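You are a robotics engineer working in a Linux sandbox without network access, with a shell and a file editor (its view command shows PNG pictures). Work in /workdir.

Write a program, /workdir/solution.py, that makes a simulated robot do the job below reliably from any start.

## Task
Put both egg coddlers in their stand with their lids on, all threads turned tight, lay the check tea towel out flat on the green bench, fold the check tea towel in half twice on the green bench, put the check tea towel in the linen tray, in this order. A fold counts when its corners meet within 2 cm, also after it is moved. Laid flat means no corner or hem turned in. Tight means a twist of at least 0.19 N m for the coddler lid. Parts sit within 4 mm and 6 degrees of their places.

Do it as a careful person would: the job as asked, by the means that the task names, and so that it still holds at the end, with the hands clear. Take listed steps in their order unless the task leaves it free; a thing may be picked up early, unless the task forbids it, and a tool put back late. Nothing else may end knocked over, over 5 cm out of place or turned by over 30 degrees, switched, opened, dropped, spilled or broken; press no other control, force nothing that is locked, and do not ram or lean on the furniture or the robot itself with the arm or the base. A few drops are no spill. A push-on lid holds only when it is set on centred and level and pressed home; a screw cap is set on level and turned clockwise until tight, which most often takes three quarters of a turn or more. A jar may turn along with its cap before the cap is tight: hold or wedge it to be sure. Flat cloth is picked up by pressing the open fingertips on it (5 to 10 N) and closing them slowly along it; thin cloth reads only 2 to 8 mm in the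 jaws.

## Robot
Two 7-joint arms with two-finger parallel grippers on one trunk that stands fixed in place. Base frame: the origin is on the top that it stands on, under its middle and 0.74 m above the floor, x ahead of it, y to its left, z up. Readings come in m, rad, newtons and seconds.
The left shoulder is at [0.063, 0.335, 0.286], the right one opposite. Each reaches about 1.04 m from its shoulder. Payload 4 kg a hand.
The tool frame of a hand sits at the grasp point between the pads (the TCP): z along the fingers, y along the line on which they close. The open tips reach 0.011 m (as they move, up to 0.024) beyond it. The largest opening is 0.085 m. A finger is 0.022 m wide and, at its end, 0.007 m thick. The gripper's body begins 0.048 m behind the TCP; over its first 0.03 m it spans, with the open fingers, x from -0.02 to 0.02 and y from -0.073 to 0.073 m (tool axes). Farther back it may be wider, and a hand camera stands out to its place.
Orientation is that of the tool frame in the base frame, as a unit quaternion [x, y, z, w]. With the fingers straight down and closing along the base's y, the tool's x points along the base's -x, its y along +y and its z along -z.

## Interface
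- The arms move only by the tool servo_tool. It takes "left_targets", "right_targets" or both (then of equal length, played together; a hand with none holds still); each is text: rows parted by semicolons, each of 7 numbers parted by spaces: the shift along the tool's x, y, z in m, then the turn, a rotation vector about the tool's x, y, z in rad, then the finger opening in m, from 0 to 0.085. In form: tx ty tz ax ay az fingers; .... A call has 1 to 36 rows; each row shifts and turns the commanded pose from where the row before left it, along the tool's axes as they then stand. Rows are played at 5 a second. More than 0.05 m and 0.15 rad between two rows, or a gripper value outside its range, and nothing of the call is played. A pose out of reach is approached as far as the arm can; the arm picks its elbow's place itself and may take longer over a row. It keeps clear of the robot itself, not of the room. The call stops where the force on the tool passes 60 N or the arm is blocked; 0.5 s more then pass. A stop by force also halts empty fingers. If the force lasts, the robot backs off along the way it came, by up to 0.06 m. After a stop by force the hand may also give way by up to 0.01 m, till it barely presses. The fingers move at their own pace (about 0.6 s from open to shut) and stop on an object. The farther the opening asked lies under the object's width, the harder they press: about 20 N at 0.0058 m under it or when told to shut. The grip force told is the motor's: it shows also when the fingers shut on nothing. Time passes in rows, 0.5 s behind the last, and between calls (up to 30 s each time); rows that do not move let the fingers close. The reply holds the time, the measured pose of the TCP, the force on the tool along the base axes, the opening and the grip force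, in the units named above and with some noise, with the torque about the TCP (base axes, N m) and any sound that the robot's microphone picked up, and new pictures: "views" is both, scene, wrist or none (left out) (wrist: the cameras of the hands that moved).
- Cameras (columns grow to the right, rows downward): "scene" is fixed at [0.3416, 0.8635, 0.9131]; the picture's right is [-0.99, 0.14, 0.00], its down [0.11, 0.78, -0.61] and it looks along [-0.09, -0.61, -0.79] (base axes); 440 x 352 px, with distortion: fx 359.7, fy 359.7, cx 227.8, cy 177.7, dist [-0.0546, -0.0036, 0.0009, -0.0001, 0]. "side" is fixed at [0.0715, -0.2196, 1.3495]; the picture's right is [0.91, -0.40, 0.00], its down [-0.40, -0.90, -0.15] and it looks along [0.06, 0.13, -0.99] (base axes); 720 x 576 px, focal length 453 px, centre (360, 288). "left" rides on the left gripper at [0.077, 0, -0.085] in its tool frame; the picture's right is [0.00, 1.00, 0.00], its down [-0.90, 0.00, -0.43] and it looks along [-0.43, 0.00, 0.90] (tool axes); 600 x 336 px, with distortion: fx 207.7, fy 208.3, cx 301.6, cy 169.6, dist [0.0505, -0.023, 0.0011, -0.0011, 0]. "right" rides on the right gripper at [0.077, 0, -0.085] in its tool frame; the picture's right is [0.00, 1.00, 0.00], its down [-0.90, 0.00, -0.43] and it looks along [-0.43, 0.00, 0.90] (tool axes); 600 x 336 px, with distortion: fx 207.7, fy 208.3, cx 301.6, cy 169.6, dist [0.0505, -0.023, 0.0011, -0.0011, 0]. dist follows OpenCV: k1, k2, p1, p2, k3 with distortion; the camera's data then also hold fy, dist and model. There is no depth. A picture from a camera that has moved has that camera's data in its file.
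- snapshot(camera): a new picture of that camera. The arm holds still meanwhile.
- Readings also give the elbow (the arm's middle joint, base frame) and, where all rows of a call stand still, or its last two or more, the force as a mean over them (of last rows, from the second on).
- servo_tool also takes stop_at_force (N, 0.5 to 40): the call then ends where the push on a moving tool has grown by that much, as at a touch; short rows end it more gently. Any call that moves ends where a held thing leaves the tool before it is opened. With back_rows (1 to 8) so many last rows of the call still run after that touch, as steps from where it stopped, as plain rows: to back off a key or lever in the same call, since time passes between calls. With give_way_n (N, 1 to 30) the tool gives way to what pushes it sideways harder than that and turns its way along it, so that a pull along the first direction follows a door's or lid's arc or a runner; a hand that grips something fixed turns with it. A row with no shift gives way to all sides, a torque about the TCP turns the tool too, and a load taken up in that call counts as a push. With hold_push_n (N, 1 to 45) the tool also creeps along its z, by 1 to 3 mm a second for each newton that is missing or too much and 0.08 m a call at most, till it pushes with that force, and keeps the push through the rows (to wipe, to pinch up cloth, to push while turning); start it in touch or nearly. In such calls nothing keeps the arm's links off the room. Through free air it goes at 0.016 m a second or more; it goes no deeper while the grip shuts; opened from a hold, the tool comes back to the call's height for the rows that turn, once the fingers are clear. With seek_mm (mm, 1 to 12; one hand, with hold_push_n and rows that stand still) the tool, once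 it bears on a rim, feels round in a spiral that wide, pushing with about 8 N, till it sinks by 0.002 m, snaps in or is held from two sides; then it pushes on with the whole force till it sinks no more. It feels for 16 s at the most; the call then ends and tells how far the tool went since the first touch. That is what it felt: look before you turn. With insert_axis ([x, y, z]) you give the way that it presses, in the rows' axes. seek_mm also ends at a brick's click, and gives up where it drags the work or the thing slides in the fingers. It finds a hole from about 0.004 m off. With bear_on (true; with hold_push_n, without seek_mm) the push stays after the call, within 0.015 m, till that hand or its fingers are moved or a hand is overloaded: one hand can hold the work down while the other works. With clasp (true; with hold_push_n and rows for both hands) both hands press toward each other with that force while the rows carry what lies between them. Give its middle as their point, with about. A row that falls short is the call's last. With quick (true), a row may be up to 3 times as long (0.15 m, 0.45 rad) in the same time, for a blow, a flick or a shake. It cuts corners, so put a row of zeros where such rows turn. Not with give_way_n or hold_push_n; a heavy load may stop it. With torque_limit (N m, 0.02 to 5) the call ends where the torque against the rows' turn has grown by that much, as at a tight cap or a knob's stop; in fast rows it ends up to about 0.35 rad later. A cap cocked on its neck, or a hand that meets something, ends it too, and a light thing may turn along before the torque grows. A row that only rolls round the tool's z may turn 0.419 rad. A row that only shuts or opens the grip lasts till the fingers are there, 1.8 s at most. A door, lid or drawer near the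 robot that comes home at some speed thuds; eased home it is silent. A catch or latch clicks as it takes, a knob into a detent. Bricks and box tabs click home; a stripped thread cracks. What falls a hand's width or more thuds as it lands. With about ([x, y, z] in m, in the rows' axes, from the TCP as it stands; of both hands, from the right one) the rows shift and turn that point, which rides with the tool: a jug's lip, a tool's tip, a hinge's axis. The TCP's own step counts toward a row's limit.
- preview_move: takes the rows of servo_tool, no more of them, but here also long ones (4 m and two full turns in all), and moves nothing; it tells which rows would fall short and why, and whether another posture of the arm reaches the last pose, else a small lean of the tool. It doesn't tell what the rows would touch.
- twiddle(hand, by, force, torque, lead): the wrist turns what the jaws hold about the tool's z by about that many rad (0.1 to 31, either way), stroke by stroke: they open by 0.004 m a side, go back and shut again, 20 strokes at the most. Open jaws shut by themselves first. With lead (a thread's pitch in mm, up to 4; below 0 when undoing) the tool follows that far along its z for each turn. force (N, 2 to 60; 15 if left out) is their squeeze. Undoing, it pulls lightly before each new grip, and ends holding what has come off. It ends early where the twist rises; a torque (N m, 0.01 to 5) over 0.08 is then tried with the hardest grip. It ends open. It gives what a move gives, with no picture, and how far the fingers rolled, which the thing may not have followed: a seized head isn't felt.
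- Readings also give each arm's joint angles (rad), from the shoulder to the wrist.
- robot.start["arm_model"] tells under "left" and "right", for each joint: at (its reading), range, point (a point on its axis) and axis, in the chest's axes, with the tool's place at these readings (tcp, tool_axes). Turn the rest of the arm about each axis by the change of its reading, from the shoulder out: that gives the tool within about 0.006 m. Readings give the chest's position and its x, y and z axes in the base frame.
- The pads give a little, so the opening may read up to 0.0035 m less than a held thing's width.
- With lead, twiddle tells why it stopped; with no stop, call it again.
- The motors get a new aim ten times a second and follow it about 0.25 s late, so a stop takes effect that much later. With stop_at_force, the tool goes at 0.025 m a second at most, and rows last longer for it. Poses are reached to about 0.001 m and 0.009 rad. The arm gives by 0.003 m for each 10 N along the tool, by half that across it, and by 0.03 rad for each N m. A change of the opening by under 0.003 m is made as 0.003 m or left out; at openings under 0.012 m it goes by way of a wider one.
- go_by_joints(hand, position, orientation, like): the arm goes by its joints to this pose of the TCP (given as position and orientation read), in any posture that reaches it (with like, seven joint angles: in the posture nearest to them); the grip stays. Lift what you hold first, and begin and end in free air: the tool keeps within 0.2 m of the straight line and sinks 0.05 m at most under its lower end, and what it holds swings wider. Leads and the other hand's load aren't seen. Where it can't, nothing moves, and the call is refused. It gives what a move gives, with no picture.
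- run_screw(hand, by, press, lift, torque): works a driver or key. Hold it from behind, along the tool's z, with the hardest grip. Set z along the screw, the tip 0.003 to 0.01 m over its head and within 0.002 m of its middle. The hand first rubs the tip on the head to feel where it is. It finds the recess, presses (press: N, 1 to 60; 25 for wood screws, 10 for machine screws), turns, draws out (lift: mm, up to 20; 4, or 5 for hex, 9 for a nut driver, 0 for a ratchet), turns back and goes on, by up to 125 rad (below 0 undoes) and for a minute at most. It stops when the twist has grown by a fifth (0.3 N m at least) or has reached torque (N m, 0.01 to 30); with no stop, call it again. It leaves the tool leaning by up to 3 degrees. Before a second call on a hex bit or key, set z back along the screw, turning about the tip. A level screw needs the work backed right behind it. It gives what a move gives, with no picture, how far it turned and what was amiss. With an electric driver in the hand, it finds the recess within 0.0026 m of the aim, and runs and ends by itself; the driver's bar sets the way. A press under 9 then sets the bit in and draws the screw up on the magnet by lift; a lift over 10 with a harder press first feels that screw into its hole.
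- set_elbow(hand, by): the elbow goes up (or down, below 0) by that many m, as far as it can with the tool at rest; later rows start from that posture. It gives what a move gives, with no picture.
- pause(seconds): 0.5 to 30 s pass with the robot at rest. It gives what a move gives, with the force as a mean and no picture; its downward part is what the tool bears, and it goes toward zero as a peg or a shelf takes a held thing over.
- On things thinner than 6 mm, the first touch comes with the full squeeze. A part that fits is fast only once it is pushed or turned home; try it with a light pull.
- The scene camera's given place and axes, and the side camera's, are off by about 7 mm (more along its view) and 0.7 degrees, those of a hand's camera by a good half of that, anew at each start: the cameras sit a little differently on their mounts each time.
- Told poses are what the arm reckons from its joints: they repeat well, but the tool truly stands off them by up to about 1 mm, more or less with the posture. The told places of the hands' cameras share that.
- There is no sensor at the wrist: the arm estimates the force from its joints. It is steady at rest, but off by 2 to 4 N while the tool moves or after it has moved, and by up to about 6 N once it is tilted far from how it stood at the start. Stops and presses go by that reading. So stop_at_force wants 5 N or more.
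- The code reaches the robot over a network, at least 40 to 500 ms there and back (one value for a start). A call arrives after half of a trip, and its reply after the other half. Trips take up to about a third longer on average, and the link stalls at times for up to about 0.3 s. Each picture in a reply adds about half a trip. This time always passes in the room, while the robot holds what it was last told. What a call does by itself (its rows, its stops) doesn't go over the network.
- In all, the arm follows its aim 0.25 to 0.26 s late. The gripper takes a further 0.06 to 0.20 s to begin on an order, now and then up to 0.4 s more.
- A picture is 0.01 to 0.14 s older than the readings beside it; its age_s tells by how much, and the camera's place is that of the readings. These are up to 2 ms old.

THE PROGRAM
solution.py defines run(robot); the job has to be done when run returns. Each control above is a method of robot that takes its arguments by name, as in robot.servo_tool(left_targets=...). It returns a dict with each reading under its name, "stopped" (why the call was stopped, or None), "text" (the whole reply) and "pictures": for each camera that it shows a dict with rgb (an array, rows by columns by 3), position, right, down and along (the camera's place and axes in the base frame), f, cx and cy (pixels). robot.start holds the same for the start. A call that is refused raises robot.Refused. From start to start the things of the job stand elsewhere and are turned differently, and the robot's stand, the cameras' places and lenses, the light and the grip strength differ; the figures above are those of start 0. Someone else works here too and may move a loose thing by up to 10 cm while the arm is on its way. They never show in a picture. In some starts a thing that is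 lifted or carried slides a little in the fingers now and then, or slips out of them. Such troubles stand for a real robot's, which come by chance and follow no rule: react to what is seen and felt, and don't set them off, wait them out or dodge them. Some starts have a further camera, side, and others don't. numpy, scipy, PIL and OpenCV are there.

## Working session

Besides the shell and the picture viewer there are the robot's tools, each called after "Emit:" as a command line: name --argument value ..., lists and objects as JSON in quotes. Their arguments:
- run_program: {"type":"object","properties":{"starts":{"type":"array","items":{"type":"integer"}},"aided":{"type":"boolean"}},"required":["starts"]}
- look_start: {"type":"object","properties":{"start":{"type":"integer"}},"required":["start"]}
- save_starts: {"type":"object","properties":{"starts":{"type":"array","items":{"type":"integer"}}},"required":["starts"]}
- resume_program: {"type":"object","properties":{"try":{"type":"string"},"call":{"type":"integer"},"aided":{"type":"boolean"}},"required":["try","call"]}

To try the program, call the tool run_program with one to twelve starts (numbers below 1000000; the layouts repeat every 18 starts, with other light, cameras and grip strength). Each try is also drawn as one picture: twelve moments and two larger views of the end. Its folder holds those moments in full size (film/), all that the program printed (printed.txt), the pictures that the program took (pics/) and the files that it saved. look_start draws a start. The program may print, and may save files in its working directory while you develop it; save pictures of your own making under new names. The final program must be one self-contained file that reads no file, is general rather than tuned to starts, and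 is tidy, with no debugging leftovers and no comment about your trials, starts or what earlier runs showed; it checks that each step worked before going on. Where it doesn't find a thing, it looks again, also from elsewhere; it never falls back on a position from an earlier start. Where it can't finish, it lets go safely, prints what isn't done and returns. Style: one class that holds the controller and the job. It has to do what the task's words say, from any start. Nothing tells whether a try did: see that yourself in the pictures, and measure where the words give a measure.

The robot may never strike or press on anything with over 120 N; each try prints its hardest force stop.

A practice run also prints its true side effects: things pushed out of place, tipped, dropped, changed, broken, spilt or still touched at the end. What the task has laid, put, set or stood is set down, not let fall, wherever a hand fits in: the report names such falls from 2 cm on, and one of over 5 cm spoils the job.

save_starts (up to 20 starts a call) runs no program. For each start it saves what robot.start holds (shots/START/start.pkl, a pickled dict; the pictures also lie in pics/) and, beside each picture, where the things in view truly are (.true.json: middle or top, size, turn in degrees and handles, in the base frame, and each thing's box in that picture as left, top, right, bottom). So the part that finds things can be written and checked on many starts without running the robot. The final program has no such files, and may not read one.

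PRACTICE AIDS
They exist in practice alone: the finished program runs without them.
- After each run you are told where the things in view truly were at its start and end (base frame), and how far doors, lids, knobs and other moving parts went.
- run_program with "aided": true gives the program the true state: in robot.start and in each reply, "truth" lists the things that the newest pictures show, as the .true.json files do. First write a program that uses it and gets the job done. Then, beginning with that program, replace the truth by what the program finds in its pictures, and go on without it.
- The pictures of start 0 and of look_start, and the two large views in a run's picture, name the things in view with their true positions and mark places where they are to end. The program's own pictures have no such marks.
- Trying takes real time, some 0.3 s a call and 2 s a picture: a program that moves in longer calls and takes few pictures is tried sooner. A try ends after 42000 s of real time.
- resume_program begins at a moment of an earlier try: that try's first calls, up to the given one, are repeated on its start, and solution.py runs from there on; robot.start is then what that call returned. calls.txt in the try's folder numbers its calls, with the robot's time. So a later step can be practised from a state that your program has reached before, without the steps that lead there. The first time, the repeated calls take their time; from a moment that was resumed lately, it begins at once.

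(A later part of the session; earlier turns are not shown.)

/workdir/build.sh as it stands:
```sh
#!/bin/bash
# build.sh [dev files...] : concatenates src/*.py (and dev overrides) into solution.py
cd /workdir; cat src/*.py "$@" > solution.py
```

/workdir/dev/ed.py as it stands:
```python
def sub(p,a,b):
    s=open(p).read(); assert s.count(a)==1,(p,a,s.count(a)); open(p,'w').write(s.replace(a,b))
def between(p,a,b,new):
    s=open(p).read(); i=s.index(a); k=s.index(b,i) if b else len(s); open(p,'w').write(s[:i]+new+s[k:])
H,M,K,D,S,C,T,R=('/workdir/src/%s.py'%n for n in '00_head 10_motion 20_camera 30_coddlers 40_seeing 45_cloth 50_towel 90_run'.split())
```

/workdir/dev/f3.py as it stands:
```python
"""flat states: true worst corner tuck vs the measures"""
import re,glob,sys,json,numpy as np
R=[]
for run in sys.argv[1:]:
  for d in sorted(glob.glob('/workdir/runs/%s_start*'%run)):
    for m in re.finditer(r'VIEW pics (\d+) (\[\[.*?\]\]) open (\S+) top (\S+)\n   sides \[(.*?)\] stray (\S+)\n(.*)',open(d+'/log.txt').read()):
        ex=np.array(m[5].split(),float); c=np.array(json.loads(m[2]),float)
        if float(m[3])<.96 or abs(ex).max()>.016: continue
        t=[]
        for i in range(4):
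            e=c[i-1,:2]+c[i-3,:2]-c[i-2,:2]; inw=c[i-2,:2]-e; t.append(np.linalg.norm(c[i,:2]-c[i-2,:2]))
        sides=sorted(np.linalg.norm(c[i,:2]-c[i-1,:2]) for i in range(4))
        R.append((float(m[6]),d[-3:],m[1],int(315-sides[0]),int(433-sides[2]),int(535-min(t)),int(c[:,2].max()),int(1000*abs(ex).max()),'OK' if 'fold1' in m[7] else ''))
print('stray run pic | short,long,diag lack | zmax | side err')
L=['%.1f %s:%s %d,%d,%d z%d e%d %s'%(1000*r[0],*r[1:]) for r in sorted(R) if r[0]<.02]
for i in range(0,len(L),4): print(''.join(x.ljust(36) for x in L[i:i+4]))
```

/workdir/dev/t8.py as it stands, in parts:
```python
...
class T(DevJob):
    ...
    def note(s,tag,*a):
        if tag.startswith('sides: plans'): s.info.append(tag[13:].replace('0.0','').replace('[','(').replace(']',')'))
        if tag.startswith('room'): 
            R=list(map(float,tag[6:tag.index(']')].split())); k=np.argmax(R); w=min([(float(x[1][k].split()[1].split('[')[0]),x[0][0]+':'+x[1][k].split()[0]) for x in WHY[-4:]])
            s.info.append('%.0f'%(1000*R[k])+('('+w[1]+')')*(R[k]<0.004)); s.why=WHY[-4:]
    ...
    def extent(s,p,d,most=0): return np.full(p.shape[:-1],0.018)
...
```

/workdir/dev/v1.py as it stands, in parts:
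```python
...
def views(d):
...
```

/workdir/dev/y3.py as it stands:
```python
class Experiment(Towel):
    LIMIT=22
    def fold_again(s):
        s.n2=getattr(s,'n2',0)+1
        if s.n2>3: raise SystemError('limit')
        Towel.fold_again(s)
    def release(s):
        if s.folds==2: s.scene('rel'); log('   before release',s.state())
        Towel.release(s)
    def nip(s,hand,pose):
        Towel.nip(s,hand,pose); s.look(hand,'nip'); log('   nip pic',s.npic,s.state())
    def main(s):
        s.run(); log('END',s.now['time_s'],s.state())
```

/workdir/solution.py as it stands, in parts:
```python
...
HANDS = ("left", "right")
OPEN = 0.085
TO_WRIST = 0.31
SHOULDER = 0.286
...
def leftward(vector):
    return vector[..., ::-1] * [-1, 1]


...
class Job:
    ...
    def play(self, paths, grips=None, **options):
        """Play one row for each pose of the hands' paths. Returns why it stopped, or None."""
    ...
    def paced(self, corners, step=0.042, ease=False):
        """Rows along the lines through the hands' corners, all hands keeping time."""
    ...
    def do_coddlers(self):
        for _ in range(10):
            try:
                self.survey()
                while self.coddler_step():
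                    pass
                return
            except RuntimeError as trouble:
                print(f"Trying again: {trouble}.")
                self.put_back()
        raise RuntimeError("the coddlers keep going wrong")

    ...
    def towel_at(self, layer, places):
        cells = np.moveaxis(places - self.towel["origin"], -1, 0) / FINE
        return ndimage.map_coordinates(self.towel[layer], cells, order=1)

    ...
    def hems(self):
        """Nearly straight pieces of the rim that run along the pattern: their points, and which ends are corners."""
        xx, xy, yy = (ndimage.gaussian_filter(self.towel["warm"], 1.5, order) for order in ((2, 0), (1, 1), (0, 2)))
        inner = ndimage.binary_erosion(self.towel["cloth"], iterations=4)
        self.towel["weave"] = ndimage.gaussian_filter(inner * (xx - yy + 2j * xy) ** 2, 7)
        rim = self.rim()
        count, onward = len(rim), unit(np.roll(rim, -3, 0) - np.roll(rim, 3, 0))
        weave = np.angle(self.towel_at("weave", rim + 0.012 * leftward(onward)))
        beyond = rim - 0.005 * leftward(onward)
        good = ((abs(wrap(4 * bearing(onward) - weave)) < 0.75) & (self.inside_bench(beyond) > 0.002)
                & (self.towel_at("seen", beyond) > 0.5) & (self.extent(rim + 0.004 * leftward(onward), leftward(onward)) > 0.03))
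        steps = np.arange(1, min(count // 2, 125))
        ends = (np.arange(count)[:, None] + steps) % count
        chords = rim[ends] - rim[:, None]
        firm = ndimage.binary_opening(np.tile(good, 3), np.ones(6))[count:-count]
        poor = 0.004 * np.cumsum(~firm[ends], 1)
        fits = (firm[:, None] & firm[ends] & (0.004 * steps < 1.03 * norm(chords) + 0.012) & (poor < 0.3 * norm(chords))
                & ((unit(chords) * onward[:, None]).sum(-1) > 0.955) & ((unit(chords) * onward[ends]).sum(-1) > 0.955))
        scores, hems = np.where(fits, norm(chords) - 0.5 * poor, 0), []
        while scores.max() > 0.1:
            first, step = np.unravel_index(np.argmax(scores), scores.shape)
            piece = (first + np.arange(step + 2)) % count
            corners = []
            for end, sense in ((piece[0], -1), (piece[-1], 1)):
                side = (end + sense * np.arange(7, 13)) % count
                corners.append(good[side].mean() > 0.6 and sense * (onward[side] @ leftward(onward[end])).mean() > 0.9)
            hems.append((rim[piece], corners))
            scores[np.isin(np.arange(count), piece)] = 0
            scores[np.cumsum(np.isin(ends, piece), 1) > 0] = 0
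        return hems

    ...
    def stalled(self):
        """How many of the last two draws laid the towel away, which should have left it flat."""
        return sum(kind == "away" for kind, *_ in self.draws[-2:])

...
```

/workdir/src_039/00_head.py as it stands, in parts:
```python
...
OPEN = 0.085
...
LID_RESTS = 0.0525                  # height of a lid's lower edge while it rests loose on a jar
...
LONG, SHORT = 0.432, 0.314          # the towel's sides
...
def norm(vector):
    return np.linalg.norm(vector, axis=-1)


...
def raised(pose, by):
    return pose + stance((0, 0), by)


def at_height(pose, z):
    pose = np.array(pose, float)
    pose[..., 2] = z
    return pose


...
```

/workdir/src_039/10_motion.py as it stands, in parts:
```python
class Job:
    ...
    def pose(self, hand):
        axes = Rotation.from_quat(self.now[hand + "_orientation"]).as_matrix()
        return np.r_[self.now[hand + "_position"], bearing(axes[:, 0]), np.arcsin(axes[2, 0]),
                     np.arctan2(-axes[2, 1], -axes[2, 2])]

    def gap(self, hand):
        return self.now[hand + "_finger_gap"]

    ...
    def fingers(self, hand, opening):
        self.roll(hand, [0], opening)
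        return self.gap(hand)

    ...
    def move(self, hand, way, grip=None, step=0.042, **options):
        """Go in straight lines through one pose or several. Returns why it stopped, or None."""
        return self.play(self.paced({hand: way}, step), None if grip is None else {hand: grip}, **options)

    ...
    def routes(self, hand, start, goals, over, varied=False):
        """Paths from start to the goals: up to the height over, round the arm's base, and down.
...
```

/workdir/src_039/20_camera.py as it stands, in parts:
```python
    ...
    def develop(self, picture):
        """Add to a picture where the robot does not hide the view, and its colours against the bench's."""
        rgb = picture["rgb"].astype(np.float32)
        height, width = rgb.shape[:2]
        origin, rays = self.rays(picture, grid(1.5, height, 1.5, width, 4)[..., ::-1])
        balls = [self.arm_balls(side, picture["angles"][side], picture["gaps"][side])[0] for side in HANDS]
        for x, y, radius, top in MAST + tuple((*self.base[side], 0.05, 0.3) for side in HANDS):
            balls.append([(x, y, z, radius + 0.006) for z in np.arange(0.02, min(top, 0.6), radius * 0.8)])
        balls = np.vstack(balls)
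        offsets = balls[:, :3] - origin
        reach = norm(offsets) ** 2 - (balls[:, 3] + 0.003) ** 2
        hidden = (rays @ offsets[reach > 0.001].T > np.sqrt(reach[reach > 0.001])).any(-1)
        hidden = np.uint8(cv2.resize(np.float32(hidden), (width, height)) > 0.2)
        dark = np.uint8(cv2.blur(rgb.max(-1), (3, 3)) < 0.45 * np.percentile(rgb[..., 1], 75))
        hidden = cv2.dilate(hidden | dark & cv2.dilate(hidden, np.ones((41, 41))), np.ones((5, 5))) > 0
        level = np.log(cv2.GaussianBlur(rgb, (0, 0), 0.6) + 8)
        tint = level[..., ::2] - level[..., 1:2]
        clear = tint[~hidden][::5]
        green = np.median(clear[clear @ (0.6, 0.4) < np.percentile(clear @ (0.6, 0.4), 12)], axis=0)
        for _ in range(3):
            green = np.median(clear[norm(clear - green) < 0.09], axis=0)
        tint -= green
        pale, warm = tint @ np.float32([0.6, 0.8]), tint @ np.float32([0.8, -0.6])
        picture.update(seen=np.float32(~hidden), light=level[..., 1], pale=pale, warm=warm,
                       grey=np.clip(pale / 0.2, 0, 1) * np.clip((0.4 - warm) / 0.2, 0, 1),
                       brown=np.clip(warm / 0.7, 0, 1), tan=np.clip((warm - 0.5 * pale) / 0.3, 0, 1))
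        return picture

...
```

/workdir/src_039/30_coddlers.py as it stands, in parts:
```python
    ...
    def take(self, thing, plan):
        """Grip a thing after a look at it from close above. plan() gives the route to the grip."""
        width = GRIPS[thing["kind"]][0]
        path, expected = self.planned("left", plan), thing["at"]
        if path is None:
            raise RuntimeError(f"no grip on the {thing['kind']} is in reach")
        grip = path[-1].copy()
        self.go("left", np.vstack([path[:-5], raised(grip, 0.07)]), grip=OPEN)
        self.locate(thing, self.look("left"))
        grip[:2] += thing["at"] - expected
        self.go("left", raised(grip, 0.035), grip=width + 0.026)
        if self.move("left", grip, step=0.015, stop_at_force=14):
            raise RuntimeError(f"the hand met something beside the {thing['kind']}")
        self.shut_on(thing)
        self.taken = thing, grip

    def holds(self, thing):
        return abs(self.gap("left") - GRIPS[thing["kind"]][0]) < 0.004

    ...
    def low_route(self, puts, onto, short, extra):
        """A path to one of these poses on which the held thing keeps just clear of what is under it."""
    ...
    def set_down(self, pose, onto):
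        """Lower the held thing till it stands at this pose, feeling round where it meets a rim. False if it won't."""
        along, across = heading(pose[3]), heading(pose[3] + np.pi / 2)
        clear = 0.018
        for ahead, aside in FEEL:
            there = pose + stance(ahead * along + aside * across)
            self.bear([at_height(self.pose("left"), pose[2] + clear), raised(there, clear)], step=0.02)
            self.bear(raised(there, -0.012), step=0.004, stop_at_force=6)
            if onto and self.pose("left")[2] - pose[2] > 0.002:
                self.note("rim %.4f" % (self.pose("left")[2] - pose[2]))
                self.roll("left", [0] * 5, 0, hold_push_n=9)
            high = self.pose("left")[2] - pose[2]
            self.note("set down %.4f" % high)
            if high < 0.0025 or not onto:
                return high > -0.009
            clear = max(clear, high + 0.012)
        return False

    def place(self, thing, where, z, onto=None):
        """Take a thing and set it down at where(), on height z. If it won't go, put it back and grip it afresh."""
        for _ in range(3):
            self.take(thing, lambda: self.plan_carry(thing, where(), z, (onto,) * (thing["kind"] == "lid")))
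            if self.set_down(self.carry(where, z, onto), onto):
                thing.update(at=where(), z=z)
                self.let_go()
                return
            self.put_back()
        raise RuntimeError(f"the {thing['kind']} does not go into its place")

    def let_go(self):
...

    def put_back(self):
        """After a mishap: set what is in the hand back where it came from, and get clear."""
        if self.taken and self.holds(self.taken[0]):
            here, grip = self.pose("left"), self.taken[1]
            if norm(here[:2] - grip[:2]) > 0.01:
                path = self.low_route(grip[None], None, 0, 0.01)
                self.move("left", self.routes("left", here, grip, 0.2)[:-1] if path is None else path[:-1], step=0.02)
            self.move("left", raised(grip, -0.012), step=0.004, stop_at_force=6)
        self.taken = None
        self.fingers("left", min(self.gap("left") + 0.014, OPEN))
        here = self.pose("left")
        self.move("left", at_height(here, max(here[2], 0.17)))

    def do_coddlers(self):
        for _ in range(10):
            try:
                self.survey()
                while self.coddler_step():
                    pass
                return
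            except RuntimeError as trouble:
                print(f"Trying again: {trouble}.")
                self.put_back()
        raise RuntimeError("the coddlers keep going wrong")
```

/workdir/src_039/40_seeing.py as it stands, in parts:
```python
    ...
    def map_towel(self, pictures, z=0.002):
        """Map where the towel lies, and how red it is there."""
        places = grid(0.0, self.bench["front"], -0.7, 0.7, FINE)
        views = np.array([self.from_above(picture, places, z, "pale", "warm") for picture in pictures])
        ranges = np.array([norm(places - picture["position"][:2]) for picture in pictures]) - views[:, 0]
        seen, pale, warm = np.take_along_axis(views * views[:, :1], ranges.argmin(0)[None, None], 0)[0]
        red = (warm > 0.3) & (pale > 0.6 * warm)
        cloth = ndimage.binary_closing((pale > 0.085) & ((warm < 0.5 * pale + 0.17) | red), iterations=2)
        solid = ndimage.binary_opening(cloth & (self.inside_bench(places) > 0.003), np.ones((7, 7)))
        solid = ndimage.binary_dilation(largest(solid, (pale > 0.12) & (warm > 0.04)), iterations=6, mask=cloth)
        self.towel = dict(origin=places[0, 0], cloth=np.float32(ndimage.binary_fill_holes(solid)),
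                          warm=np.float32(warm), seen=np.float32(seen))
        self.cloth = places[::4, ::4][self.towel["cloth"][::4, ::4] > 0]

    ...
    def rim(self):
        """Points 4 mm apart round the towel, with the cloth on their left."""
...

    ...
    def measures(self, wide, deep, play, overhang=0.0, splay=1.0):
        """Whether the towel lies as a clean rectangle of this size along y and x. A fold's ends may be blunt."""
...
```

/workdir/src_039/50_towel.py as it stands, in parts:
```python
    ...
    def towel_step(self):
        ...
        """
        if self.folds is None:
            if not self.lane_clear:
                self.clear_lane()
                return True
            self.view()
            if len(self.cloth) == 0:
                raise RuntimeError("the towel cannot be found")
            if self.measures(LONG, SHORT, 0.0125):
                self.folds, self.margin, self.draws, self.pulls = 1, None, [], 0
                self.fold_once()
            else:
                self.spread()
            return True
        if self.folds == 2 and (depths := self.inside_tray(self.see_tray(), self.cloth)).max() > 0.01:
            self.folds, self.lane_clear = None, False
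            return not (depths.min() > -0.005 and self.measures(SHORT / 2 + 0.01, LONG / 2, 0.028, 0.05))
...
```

```bash
cd /workdir && cat > /tmp/e.py <<'EOF'
exec(open('/workdir/dev/ed.py').read())
sub(D,'''        self.taken = thing, grip

''','''        self.taken = thing, grip, self.gap("left")

''')
sub(D,'''        """Lower the held thing till it stands at this pose, feeling round where it meets a rim. False if it won't."""
''','''        """Lower the held thing till it stands at this pose, feeling round where it meets a rim. False if it won't.

        A knob that has slid down in the fingers reads narrower, and the hand then stops that much higher.
        """
''')
sub(D,'''            high = self.pose("left")[2] - pose[2]
            self.note("set down %.4f" % high)
            if high < 0.0025 or not onto:
''','''            high, narrowed = self.pose("left")[2] - pose[2], self.taken[2] - self.gap("left")
            self.note("set down %.4f narrowed %.4f" % (high, narrowed))
            if high < 0.0025 + (0.004 + 3 * narrowed) * (narrowed > 0.0004) or not onto:
''')
sub(D,'''            self.put_back()
        raise RuntimeError(f"the {thing['kind']} does not go into its place")
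''','''            if self.put_back() > 0.02:
                break
        raise RuntimeError(f"the {thing['kind']} does not go into its place")
''')
between(D,'    def put_back(self):','    def do_coddlers','''    def put_back(self):
        """After a mishap: set what is in the hand back where it came from, and get clear.

        A lid that has caught the thread brings its jar along. Returns how much higher than before it stands.
        """
        higher = 0.0
        if self.taken and self.holds(self.taken[0]):
            here, (thing, grip, _) = self.pose("left"), self.taken
            if norm(here[:2] - grip[:2]) > 0.01:
                path = self.low_route(grip[None], None, 0, 0.01 + LID_RESTS * (thing["kind"] == "lid"))
                self.move("left", self.routes("left", here, grip, 0.2)[:-5] if path is None else path[:-3], step=0.02)
            self.move("left", raised(at_height(self.pose("left"), grip[2]), -0.012), step=0.004, stop_at_force=6)
            higher = self.pose("left")[2] - grip[2]
        self.taken = None
        self.fingers("left", min(self.gap("left") + 0.014, OPEN))
        here = self.pose("left")
        self.move("left", at_height(here, max(here[2], 0.17)))
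        return higher

''')
sub(D,'raised(at_height(self.pose("left"), grip[2]), -0.012)','at_height(self.pose("left"), grip[2] - 0.012)')
sub(K,'''        tint -= green
''','''        tint -= green
        picture["glare"] = np.clip((np.median(rgb[~hidden & (norm(tint) < 0.09), 1]) - 225) / 30, 0, 0.5)
''')
sub(S,'''        """Map where the towel lies, and how red it is there."""''','''        """Map where the towel lies, and how red it is there, by the nearer camera unless that is dazzled."""''')
sub(S,'''        ranges = np.array([norm(places - picture["position"][:2]) for picture in pictures]) - views[:, 0]
''','''        ranges = [norm(places - picture["position"][:2]) + picture["glare"] for picture in pictures] - views[:, 0]
''')
sub(T,'''            if self.measures(LONG, SHORT, 0.0125):''','''            if self.measures(LONG, SHORT, np.interp(len(self.draws), (10, 20), (0.0095, 0.0125))):''')
EOF
python3 /tmp/e.py; grep -n "self.note" src/*.py | wc -l; cat src/*.py | awk 'length>120 {print FILENAME": "NR": "length}'; cat dev/v5.py; python3 dev/f3.py 036 037 038 039
```

```text
19
-: 1077: 121
-: 1089: 129
-: 1210: 121
-: 1485: 121
-: 1596: 122
-: 1616: 122
-: 1814: 128
"""v5.py RUN start:pic ... : small top-down sheet with hems and true corners"""
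exec(open('/workdir/dev/v2.py').read().split("if __name__")[0])
tiles=[]
for a in sys.argv[2:]:
    s,n=a.split(':'); n=int(n); d='/workdir/runs/%s_start%s'%(sys.argv[1],s); j=job(d); P=[load(j,d,k) for k in (n-1,n)]
    c=np.array([t for t in P[1]['truth'] if t['name']=='check tea towel'][0]['own_corners'])
    for p in P: j.hide(p,j.settled)
    j.map_towel(P); m=j.cloth.mean(0); cell=.00135; pl=grid(m[0]-.22,m[0]+.22,m[1]-.25,m[1]+.25,cell)
    V=[j.from_above(p,pl,.003,'rgb') for p in P]; w=np.array([norm(pl-p['position'][:2])-v[0] for p,v in zip(P,V)]).argmin(0)
    im=np.where(w[...,None]==0,V[0][1],V[1][1]).copy(); px=lambda q:tuple(np.int32((q[:2]-pl[0,0])[::-1]/cell).tolist())
    for h,cs in j.hems():
        cv2.polylines(im,[np.int32([px(q) for q in h])],False,(0,0,255),1)
        for q,k in zip(h[[0,-1]],cs): cv2.circle(im,px(q),3,(0,0,255) if k else (255,255,0),1)
    for q in c: cv2.circle(im,px(q),2,(255,0,255),-1)
    im=im[::-1,::-1].copy(); cv2.putText(im,a,(5,14),0,.5,(255,255,255),2); tiles.append(im[:324,:368])
while len(tiles)%4: tiles.append(0*tiles[0])
cv2.imwrite('/workdir/view/a.png',np.vstack([np.hstack(tiles[i:i+4]) for i in range(0,len(tiles),4)])[:,:,::-1])
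stray run pic | short,long,diag lack | zmax | side err
3.9 214:59 5,3,2 z9 e7 OK           5.3 215:54 2,0,1 z1 e7 OK           5.4 233:56 3,3,6 z8 e8 OK           5.4 259:57 0,-1,-2 z1 e4 OK         
5.5 206:44 2,1,4 z6 e2 OK           5.8 206:81 -1,3,1 z4 e2 OK          5.8 269:56 0,2,3 z1 e3 OK           6.0 219:52 -1,3,1 z13 e5 OK         
6.3 205:48 -1,0,0 z1 e1 OK          6.3 268:57 3,0,0 z10 e5 OK          6.4 225:52 0,5,2 z1 e3 OK           6.5 230:55 0,4,8 z7 e5 OK           
6.5 248:59 5,2,5 z13 e15            6.5 263:65 0,0,0 z7 e4 OK           6.6 222:59 0,1,1 z14 e2 OK          6.6 235:50 -1,2,0 z1 e3 OK          
6.7 239:104 0,1,5 z10 e3 OK         6.7 251:48 1,3,1 z6 e2 OK           6.8 216:55 0,0,0 z2 e3 OK           6.8 227:77 1,5,5 z11 e1 OK          
6.8 238:57 1,0,0 z3 e4 OK           6.9 242:44 0,-2,-1 z4 e3 OK         7.0 230:43 0,0,1 z4 e3 OK           7.2 223:58 0,4,1 z5 e3 OK           
7.2 231:53 2,3,3 z2 e3 OK           7.2 252:81 1,4,4 z1 e2 OK           7.3 236:48 0,0,0 z4 e1 OK           7.3 266:72 1,1,2 z3 e5 OK           
7.4 206:50 12,1,5 z2 e5 OK          7.4 238:81 9,8,9 z1 e8 OK           7.4 240:63 0,5,1 z13 e3 OK          7.4 249:69 2,2,3 z1 e2 OK           
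7.5 223:42 -1,2,0 z2 e4 OK          7.5 235:74 2,2,1 z2 e1 OK           7.5 266:51 1,4,3 z8 e4 OK           7.7 202:47 2,2,3 z9 e6 OK           
7.7 203:50 0,3,3 z1 e5 OK           7.7 244:42 -1,2,3 z3 e1 OK          7.9 200:50 9,3,10 z7 e7 OK          8.0 258:60 1,5,5 z7 e3 OK           
8.1 225:60 0,5,1 z1 e5 OK           8.1 258:76 -1,6,3 z4 e5 OK          8.1 262:62 1,2,2 z1 e5 OK           8.2 239:69 1,0,0 z3 e3 OK           
8.2 240:83 0,1,1 z9 e2 OK           8.2 249:49 0,3,3 z15 e4 OK          8.2 261:49 4,13,12 z9 e12 OK        8.3 238:91 5,6,12 z3 e10 OK         
8.5 226:46 0,6,5 z1 e3 OK           8.7 229:65 -1,2,0 z3 e3 OK          8.7 237:85 6,30,30 z8 e13           8.8 217:53 3,3,5 z17 e2 OK          
8.8 247:51 2,3,2 z4 e6 OK           9.0 237:89 4,29,28 z8 e14           9.1 216:41 0,0,0 z3 e4 OK           9.3 229:55 5,5,8 z4 e6 OK           
9.4 244:62 6,12,10 z21 e1 OK        9.6 237:81 4,31,27 z8 e13           10.4 261:45 11,1,7 z8 e5 OK         11.1 263:92 12,6,11 z6 e3 OK        
11.3 209:49 8,14,12 z13 e1 OK       11.5 255:52 19,12,22 z7 e9 OK       12.3 206:96 27,-1,15 z1 e8 OK       12.8 249:65 10,4,13 z2 e7           
12.8 262:52 15,14,25 z1 e2          13.2 263:88 15,12,16 z6 e4          13.3 248:61 22,9,20 z15 e11         13.8 223:54 24,8,11 z5 e15          
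13.8 262:48 15,14,24 z1 e3          14.4 258:72 9,6,9 z9 e7             14.9 210:65 16,12,22 z7 e7          15.2 248:67 14,3,11 z12 e10         
```

```bash
cd /workdir && for f in src/*.py; do awk -v f=$f 'length>120 {print f":"FNR": "$0}' $f; done; grep -n "self.note" src/*.py | cut -c1-110
```

```text
src/40_seeing.py:32:         return np.stack([np.interp(np.arange(0, along[-1], 0.004), along, line, period=along[-1]) for line in rim.T], -1)
src/40_seeing.py:44:                 & (self.towel_at("seen", beyond) > 0.5) & (self.extent(rim + 0.004 * leftward(onward), leftward(onward)) > 0.03))
src/45_cloth.py:56:                 self.play(self.paced({hand: at_height(self.pose(hand), max(self.pose(hand)[2], 0.2)) for hand in HANDS}))
src/50_towel.py:70:         """How far the stand is from a strip that begins this deep, at each of these ys, and runs over the front edge."""
src/50_towel.py:181:             merit += 0.07 * self.stalled() * (SHORT - 0.06 < length < SHORT + 0.02 and abs(abs(facing) - np.pi / 2) < 0.5)
src/50_towel.py:201:             goals = np.array([(front - SHORT + 0.007, self.lane + side * (LONG / 2 - inset + 0.002)) for side in (1, -1)])
src/90_run.py:4:         steps = [(self.get_ready, "looking round"), (self.do_coddlers, "closing the coddlers and standing them in their stand"),
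src/30_coddlers.py:67:            self.note("gap off")
src/30_coddlers.py:132:                self.note("rim %.4f" % (self.pose("left")[2] - pose[2]))
src/30_coddlers.py:135:            self.note("set down %.4f narrowed %.4f" % (high, narrowed))
src/30_coddlers.py:206:        self.note("turned")
src/40_seeing.py:97:        self.note("sides %s stray %.4f" % (excess, max(stray, *blunt)))
src/45_cloth.py:11:            self.note("short")
src/45_cloth.py:116:        self.note("room %s twist %s" % (room, twist))
src/45_cloth.py:137:        self.note("pressed")
src/45_cloth.py:175:                self.note("under")
src/45_cloth.py:178:                self.note("nipped")
src/45_cloth.py:219:        self.note("laid")
src/50_towel.py:62:                self.note("tray", "right")
src/50_towel.py:214:            self.note("sides: ACT hem %d c%d %s %s %s" % (100 * draw[2] + 2, sum(corners),
src/50_towel.py:248:            self.note("sides: off %.4f skew %.3f" % (off, bearing(along)))
src/50_towel.py:283:        self.note("sides: plans %s" % np.round(rooms, 3))
src/50_towel.py:305:            self.note("turned over")
src/50_towel.py:312:        self.note("sides: meet %.4f %.4f %.2f" % (0.25 * turn, 1.2 * over, strength))
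src/50_towel.py:341:            self.note("lifted")
src/50_towel.py:343:            self.note("laid")
```

```bash
cd /workdir && cat > /tmp/e.py <<'EOF'
exec(open('/workdir/dev/ed.py').read())
sub(S,'''        return np.stack([np.interp(np.arange(0, along[-1], 0.004), along, line, period=along[-1]) for line in rim.T], -1)
''','''        marks = np.arange(0, along[-1], 0.004)
        return np.stack([np.interp(marks, along, line, period=along[-1]) for line in rim.T], -1)
''')
sub(S,'''        weave = np.angle(self.towel_at("weave", rim + 0.012 * leftward(onward)))
        beyond = rim - 0.005 * leftward(onward)
''','''        inward = leftward(onward)
        weave, beyond = np.angle(self.towel_at("weave", rim + 0.012 * inward)), rim - 0.005 * inward
''')
sub(S,'(self.extent(rim + 0.004 * leftward(onward), leftward(onward)) > 0.03))','(self.extent(rim + 0.004 * inward, inward) > 0.03))')
sub(S,'(onward[side] @ leftward(onward[end]))','(onward[side] @ inward[end])')
sub(C,'''                self.play(self.paced({hand: at_height(self.pose(hand), max(self.pose(hand)[2], 0.2)) for hand in HANDS}))
''','''                ups = {hand: at_height(self.pose(hand), max(self.pose(hand)[2], 0.2)) for hand in HANDS}
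                self.play(self.paced(ups))
''')
sub(T,'''"""How far the stand is from a strip that begins this deep, at each of these ys, and runs over the front edge."""''',
 '''"""How far the stand is from a strip that runs from this deep to the front edge, at each of these ys."""''')
sub(T,'''            merit += 0.07 * self.stalled() * (SHORT - 0.06 < length < SHORT + 0.02 and abs(abs(facing) - np.pi / 2) < 0.5)
''','''            if SHORT - 0.06 < length < SHORT + 0.02 and abs(abs(facing) - np.pi / 2) < 0.5:
                merit += 0.07 * self.stalled()
''')
sub(T,'''            goals = np.array([(front - SHORT + 0.007, self.lane + side * (LONG / 2 - inset + 0.002)) for side in (1, -1)])
''','''            goals = (front - SHORT + 0.007, self.lane) + np.outer((1, -1), (0, LONG / 2 - inset + 0.002))
''')
sub(R,'''        steps = [(self.get_ready, "looking round"), (self.do_coddlers,''','''        steps = [(self.get_ready, "looking round"),
                 (self.do_coddlers,''')
for p in (D,T,R):
    s=open(p).read().replace('except RuntimeError as trouble','except TROUBLES as trouble'); open(p,'w').write(s)
sub(H,'''OPEN = 0.085
''','''TROUBLES = (RuntimeError, ValueError)   # a step that fails, or pictures that make no sense
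OPEN = 0.085
''')
EOF
python3 /tmp/e.py; cat > final.sh <<'EOF'
#!/bin/bash
# final.sh : the final solution.py = src without the dev notes
cd /workdir; cat src/*.py | grep -v '^ *self\.note(' > solution.py; python3 -m py_compile solution.py && grep -c note solution.py; awk 'length>120' solution.py; wc -l solution.py
EOF
chmod +x final.sh; ./final.sh; python3 -m pyflakes solution.py 2>&1 | head; ./build.sh dev/devbase.py; timeout 550 python3 dev/t8.py -q 2>&1 | tail -n 22
```

```text
0
1817 solution.py
python3.13: No module named pyflakes
0 ok sim 168 cpu 3 lane 0.000 | f1 24 | f2 y0.01 (06 15 11 07 19 15 11 07) U N(elbow@10/22 0.011 q4 0.44) T(bench@0/8 0.035) T(other@4/6 0.009) | edge other@12/25 0.009 y0.07 other@16/37 0.011 N(bench@15/22 0.019 q4 0.55) N(elbow@9/22 0.009 q4 0.43)
1 ok sim 205 cpu 3 tray(0.38,-0.49 t0.00) lane -0.105 | f1 24 | f2 y-0.02 (12 09 06 07 12 09 06 07) N(bench@15/22 0.019 q4 0.81) T(bench@0/8 0.035) T(joint@5/6 0.012) | edge other@12/25 0.009 y0.03 bench@1/37 0.020 N(bench@15/22 0.019 q4 0.88) N(bench@15/22 0.019 q4 0.84) tray(0.28,-0.39 t0.00) U
2 ok sim 214 cpu 4 tray(0.38,-0.38 t0.00) lane 0.000 | f1 24 | f2 y0.01 (08 08 08 08 08 08 08 08) U N(bench@15/22 0.019 q4 0.86) T(bench@0/8 0.035) T(joint@5/6 0.008) | edge other@12/25 0.009 y0.07 bench@1/37 0.020 N(bench@15/22 0.019 q4 0.88) N(bench@15/22 0.019 q4 0.81) tray(0.29,-0.33 t0.00) U
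3 ok sim 202 cpu 3 tray(0.38,-0.50 t0.00) lane -0.120 | f1 24 | f2 y-0.01 (1  07 07 07 1  07 07 07) N(bench@15/22 0.019 q4 0.82) T(bench@0/8 0.035) T(joint@5/6 0.010) | edge other@12/25 0.009 y0.04 bench@1/37 0.020 N(bench@15/22 0.019 q4 0.88) N(bench@15/22 0.019 q4 0.84) U tray(0.34,-0.37 t0.00)
4 ok sim 198 cpu 3 tray(0.38,-0.49 t0.00) lane -0.105 | f1 24 | f2 y0.01 (08 08 08 08 08 08 08 08) N(bench@15/22 0.019 q4 0.86) T(other@7/8 0.032) T(joint@5/6 0.008) | edge other@12/25 0.009 y0.07 bench@1/37 0.020 N(bench@15/22 0.019 q4 0.88) N(bench@15/22 0.019 q4 0.80) U tray(0.34,-0.41 t0.00)
5 ok sim 204 cpu 3 tray(0.42,-0.53 t0.00) lane -0.175 | f1 24 | f2 y0.01 (06 14 11 07 19 15 11 07) N(elbow@10/22 0.011 q4 0.45) T(bench@0/8 0.035) T(joint@5/6 0.015) | edge other@12/25 0.009 y0.07 bench@1/37 0.020 N(bench@15/22 0.019 q4 0.55) N(elbow@9/22 0.009 q4 0.43) U tray(0.40,-0.30 t0.00)
6 ok sim 205 cpu 3 tray(0.42,-0.52 t0.00) lane -0.140 | f1 24 | f2 y-0.06 (2  24 24 24 24 24 24 24) N(elbow@10/22 -0.022 q4 0.17) T(other@7/8 0.029) T(other@5/6 0.015) | edge other@12/25 0.009 y-0.00 bench@1/37 0.020 N(elbow@9/22 0.012 q4 0.45) N(elbow@9/22 0.013 q4 0.45) U tray(0.39,-0.39 t0.00)
7 ok sim 168 cpu 3 lane 0.000 | f1 24 | f2 y0.01 (06 15 11 07 19 15 11 07) U N(elbow@10/22 0.011 q4 0.44) T(bench@0/8 0.035) T(other@4/6 0.009) | edge other@12/25 0.009 y0.07 miss@13/37 0.002 N(bench@15/22 0.019 q4 0.55) N(elbow@9/22 0.009 q4 0.43)
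8 ok sim 205 cpu 3 tray(0.42,-0.41 t0.00) lane -0.025 | f1 24 U | f2 y0.01 (06 15 11 07 19 15 11 07) N(elbow@10/22 0.011 q4 0.44) T(bench@0/8 0.035) T(joint@5/6 0.015) | edge other@12/25 0.009 y0.07 bench@1/37 0.020 N(bench@15/22 0.019 q4 0.55) N(elbow@9/22 0.009 q4 0.43) U tray(0.31,-0.27 t0.00)
9 ok sim 216 cpu 3 tray(0.42,-0.40 t0.00) lane -0.015 | f1 24 | f2 y0.01 (06 15 11 07 19 15 11 07) U N(elbow@10/22 0.011 q4 0.44) T(bench@0/8 0.035) T(other@4/6 0.009) | edge other@12/25 0.009 y0.07 bench@1/37 0.020 N(bench@15/22 0.019 q4 0.55) N(elbow@9/22 0.010 q4 0.43) U U tray(0.38,-0.29 t0.00)
10 ok sim 234 cpu 4 lane 0.000 | f1 24 | f2 y0.01 (06 14 11 07 19 15 11 07) U N(elbow@10/22 0.011 q4 0.44) T(bench@0/8 0.035) T(other@4/6 0.009) | edge other@12/25 0.009 y0.07 other@16/37 -0.014 U tray(0.45,-0.16 t0.00) U bench@1/37 0.020 N(things@15/22 0.013 q4 0.55) N(elbow@9/22 0.009 q4 0.43) U tray(0.30,-0.41 t0.00)
11 ok sim 218 cpu 3 tray(0.42,-0.38 t0.00) lane 0.000 | f1 24 | f2 y0.01 (06 15 11 07 19 15 11 07) U N(elbow@10/22 0.011 q4 0.44) T(bench@0/8 0.035) T(other@4/6 0.010) | edge other@12/25 0.009 y0.07 bench@1/37 0.020 N(bench@15/22 0.019 q4 0.55) N(elbow@9/22 0.009 q4 0.43) U U tray(0.37,-0.27 t0.00)
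12 ok sim 199 cpu 3 tray(0.38,-0.46 t0.00) lane -0.080 | f1 24 | f2 y0.01 (08 08 08 08 08 08 08 08) N(bench@15/22 0.019 q4 0.86) T(other@7/8 0.033) T(joint@5/6 0.008) | edge other@12/25 0.009 y0.07 bench@1/37 0.020 N(bench@15/22 0.019 q4 0.88) N(bench@15/22 0.019 q4 0.81) U tray(0.34,-0.34 t0.00)
13 ok sim 207 cpu 3 tray(0.42,-0.50 t0.00) lane -0.120 | f1 24 | f2 y-0.03 (07 09 12 15 07 09 12 15) N(elbow@10/22 -0.003 q4 0.33) T(bench@0/8 0.035) T(things@5/6 0.015) | edge other@12/25 0.009 U y0.03 bench@1/37 0.020 N(elbow@9/22 0.015 q4 0.47) N(elbow@9/22 0.008 q4 0.42) U tray(0.35,-0.33 t0.00)
14 ok sim 218 cpu 3 tray(0.33,-0.32 t0.00) lane 0.035 | f1 21/0.05,0.05 U | f2 y0.03 (-12 -05 -04  08  09  09  09  08) U N(bench@15/22 0.019 q4 1.14) T(bench@0/8 0.035) T(other@5/6 0.009) | edge other@12/25 0.009 y0.09 bench@1/37 0.020 N(bench@15/22 0.019 q4 1.14) N(bench@15/22 0.019 q4 1.07) U tray(0.24,-0.10 t0.00)
15 ok sim 199 cpu 3 tray(0.42,-0.45 t0.00) lane -0.065 | f1 24 | f2 y0.01 (06 15 11 07 19 15 11 07) N(elbow@10/22 0.011 q4 0.45) T(bench@0/8 0.035) T(joint@5/6 0.015) | edge other@12/25 0.009 y0.07 bench@1/37 0.020 N(bench@15/22 0.019 q4 0.55) N(elbow@9/22 0.009 q4 0.43) U tray(0.29,-0.41 t0.00)
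16 ok sim 218 cpu 3 tray(0.33,-0.32 t0.00) lane 0.035 | f1 21/0.05,0.05 U | f2 y0.03 (-12 -05 -04  01  09  09  09  1 ) U N(bench@15/22 0.019 q4 1.14) T(bench@0/8 0.035) T(joint@5/6 0.010) | edge other@12/25 0.009 y0.09 bench@1/37 0.020 N(bench@15/22 0.019 q4 1.14) N(bench@15/22 0.019 q4 1.07) U tray(0.29,-0.18 t0.00)
17 ok sim 212 cpu 3 tray(0.38,-0.56 t0.00) lane -0.210 | f1 14 U | f2 y0.01 ( 02  02  02 -0.     02  02  02 -0.   ) N(bench@15/22 0.019 q4 0.86) T(other@4/8 0.035) T(things@5/6 0.002) | edge other@12/25 0.009 y0.07 bench@1/37 0.020 N(bench@15/22 0.019 q4 0.88) N(bench@15/22 0.019 q4 0.80) U tray(0.30,-0.41 t0.00)
```

```bash
cd /workdir && sed -i 's/LIMIT=22/LIMIT=30/; s/s.n2>3/s.n2>4/' dev/y3.py && ./build.sh dev/devbase.py dev/y1.py dev/y3.py && python3 -m py_compile solution.py
```

```text
(no output)
```

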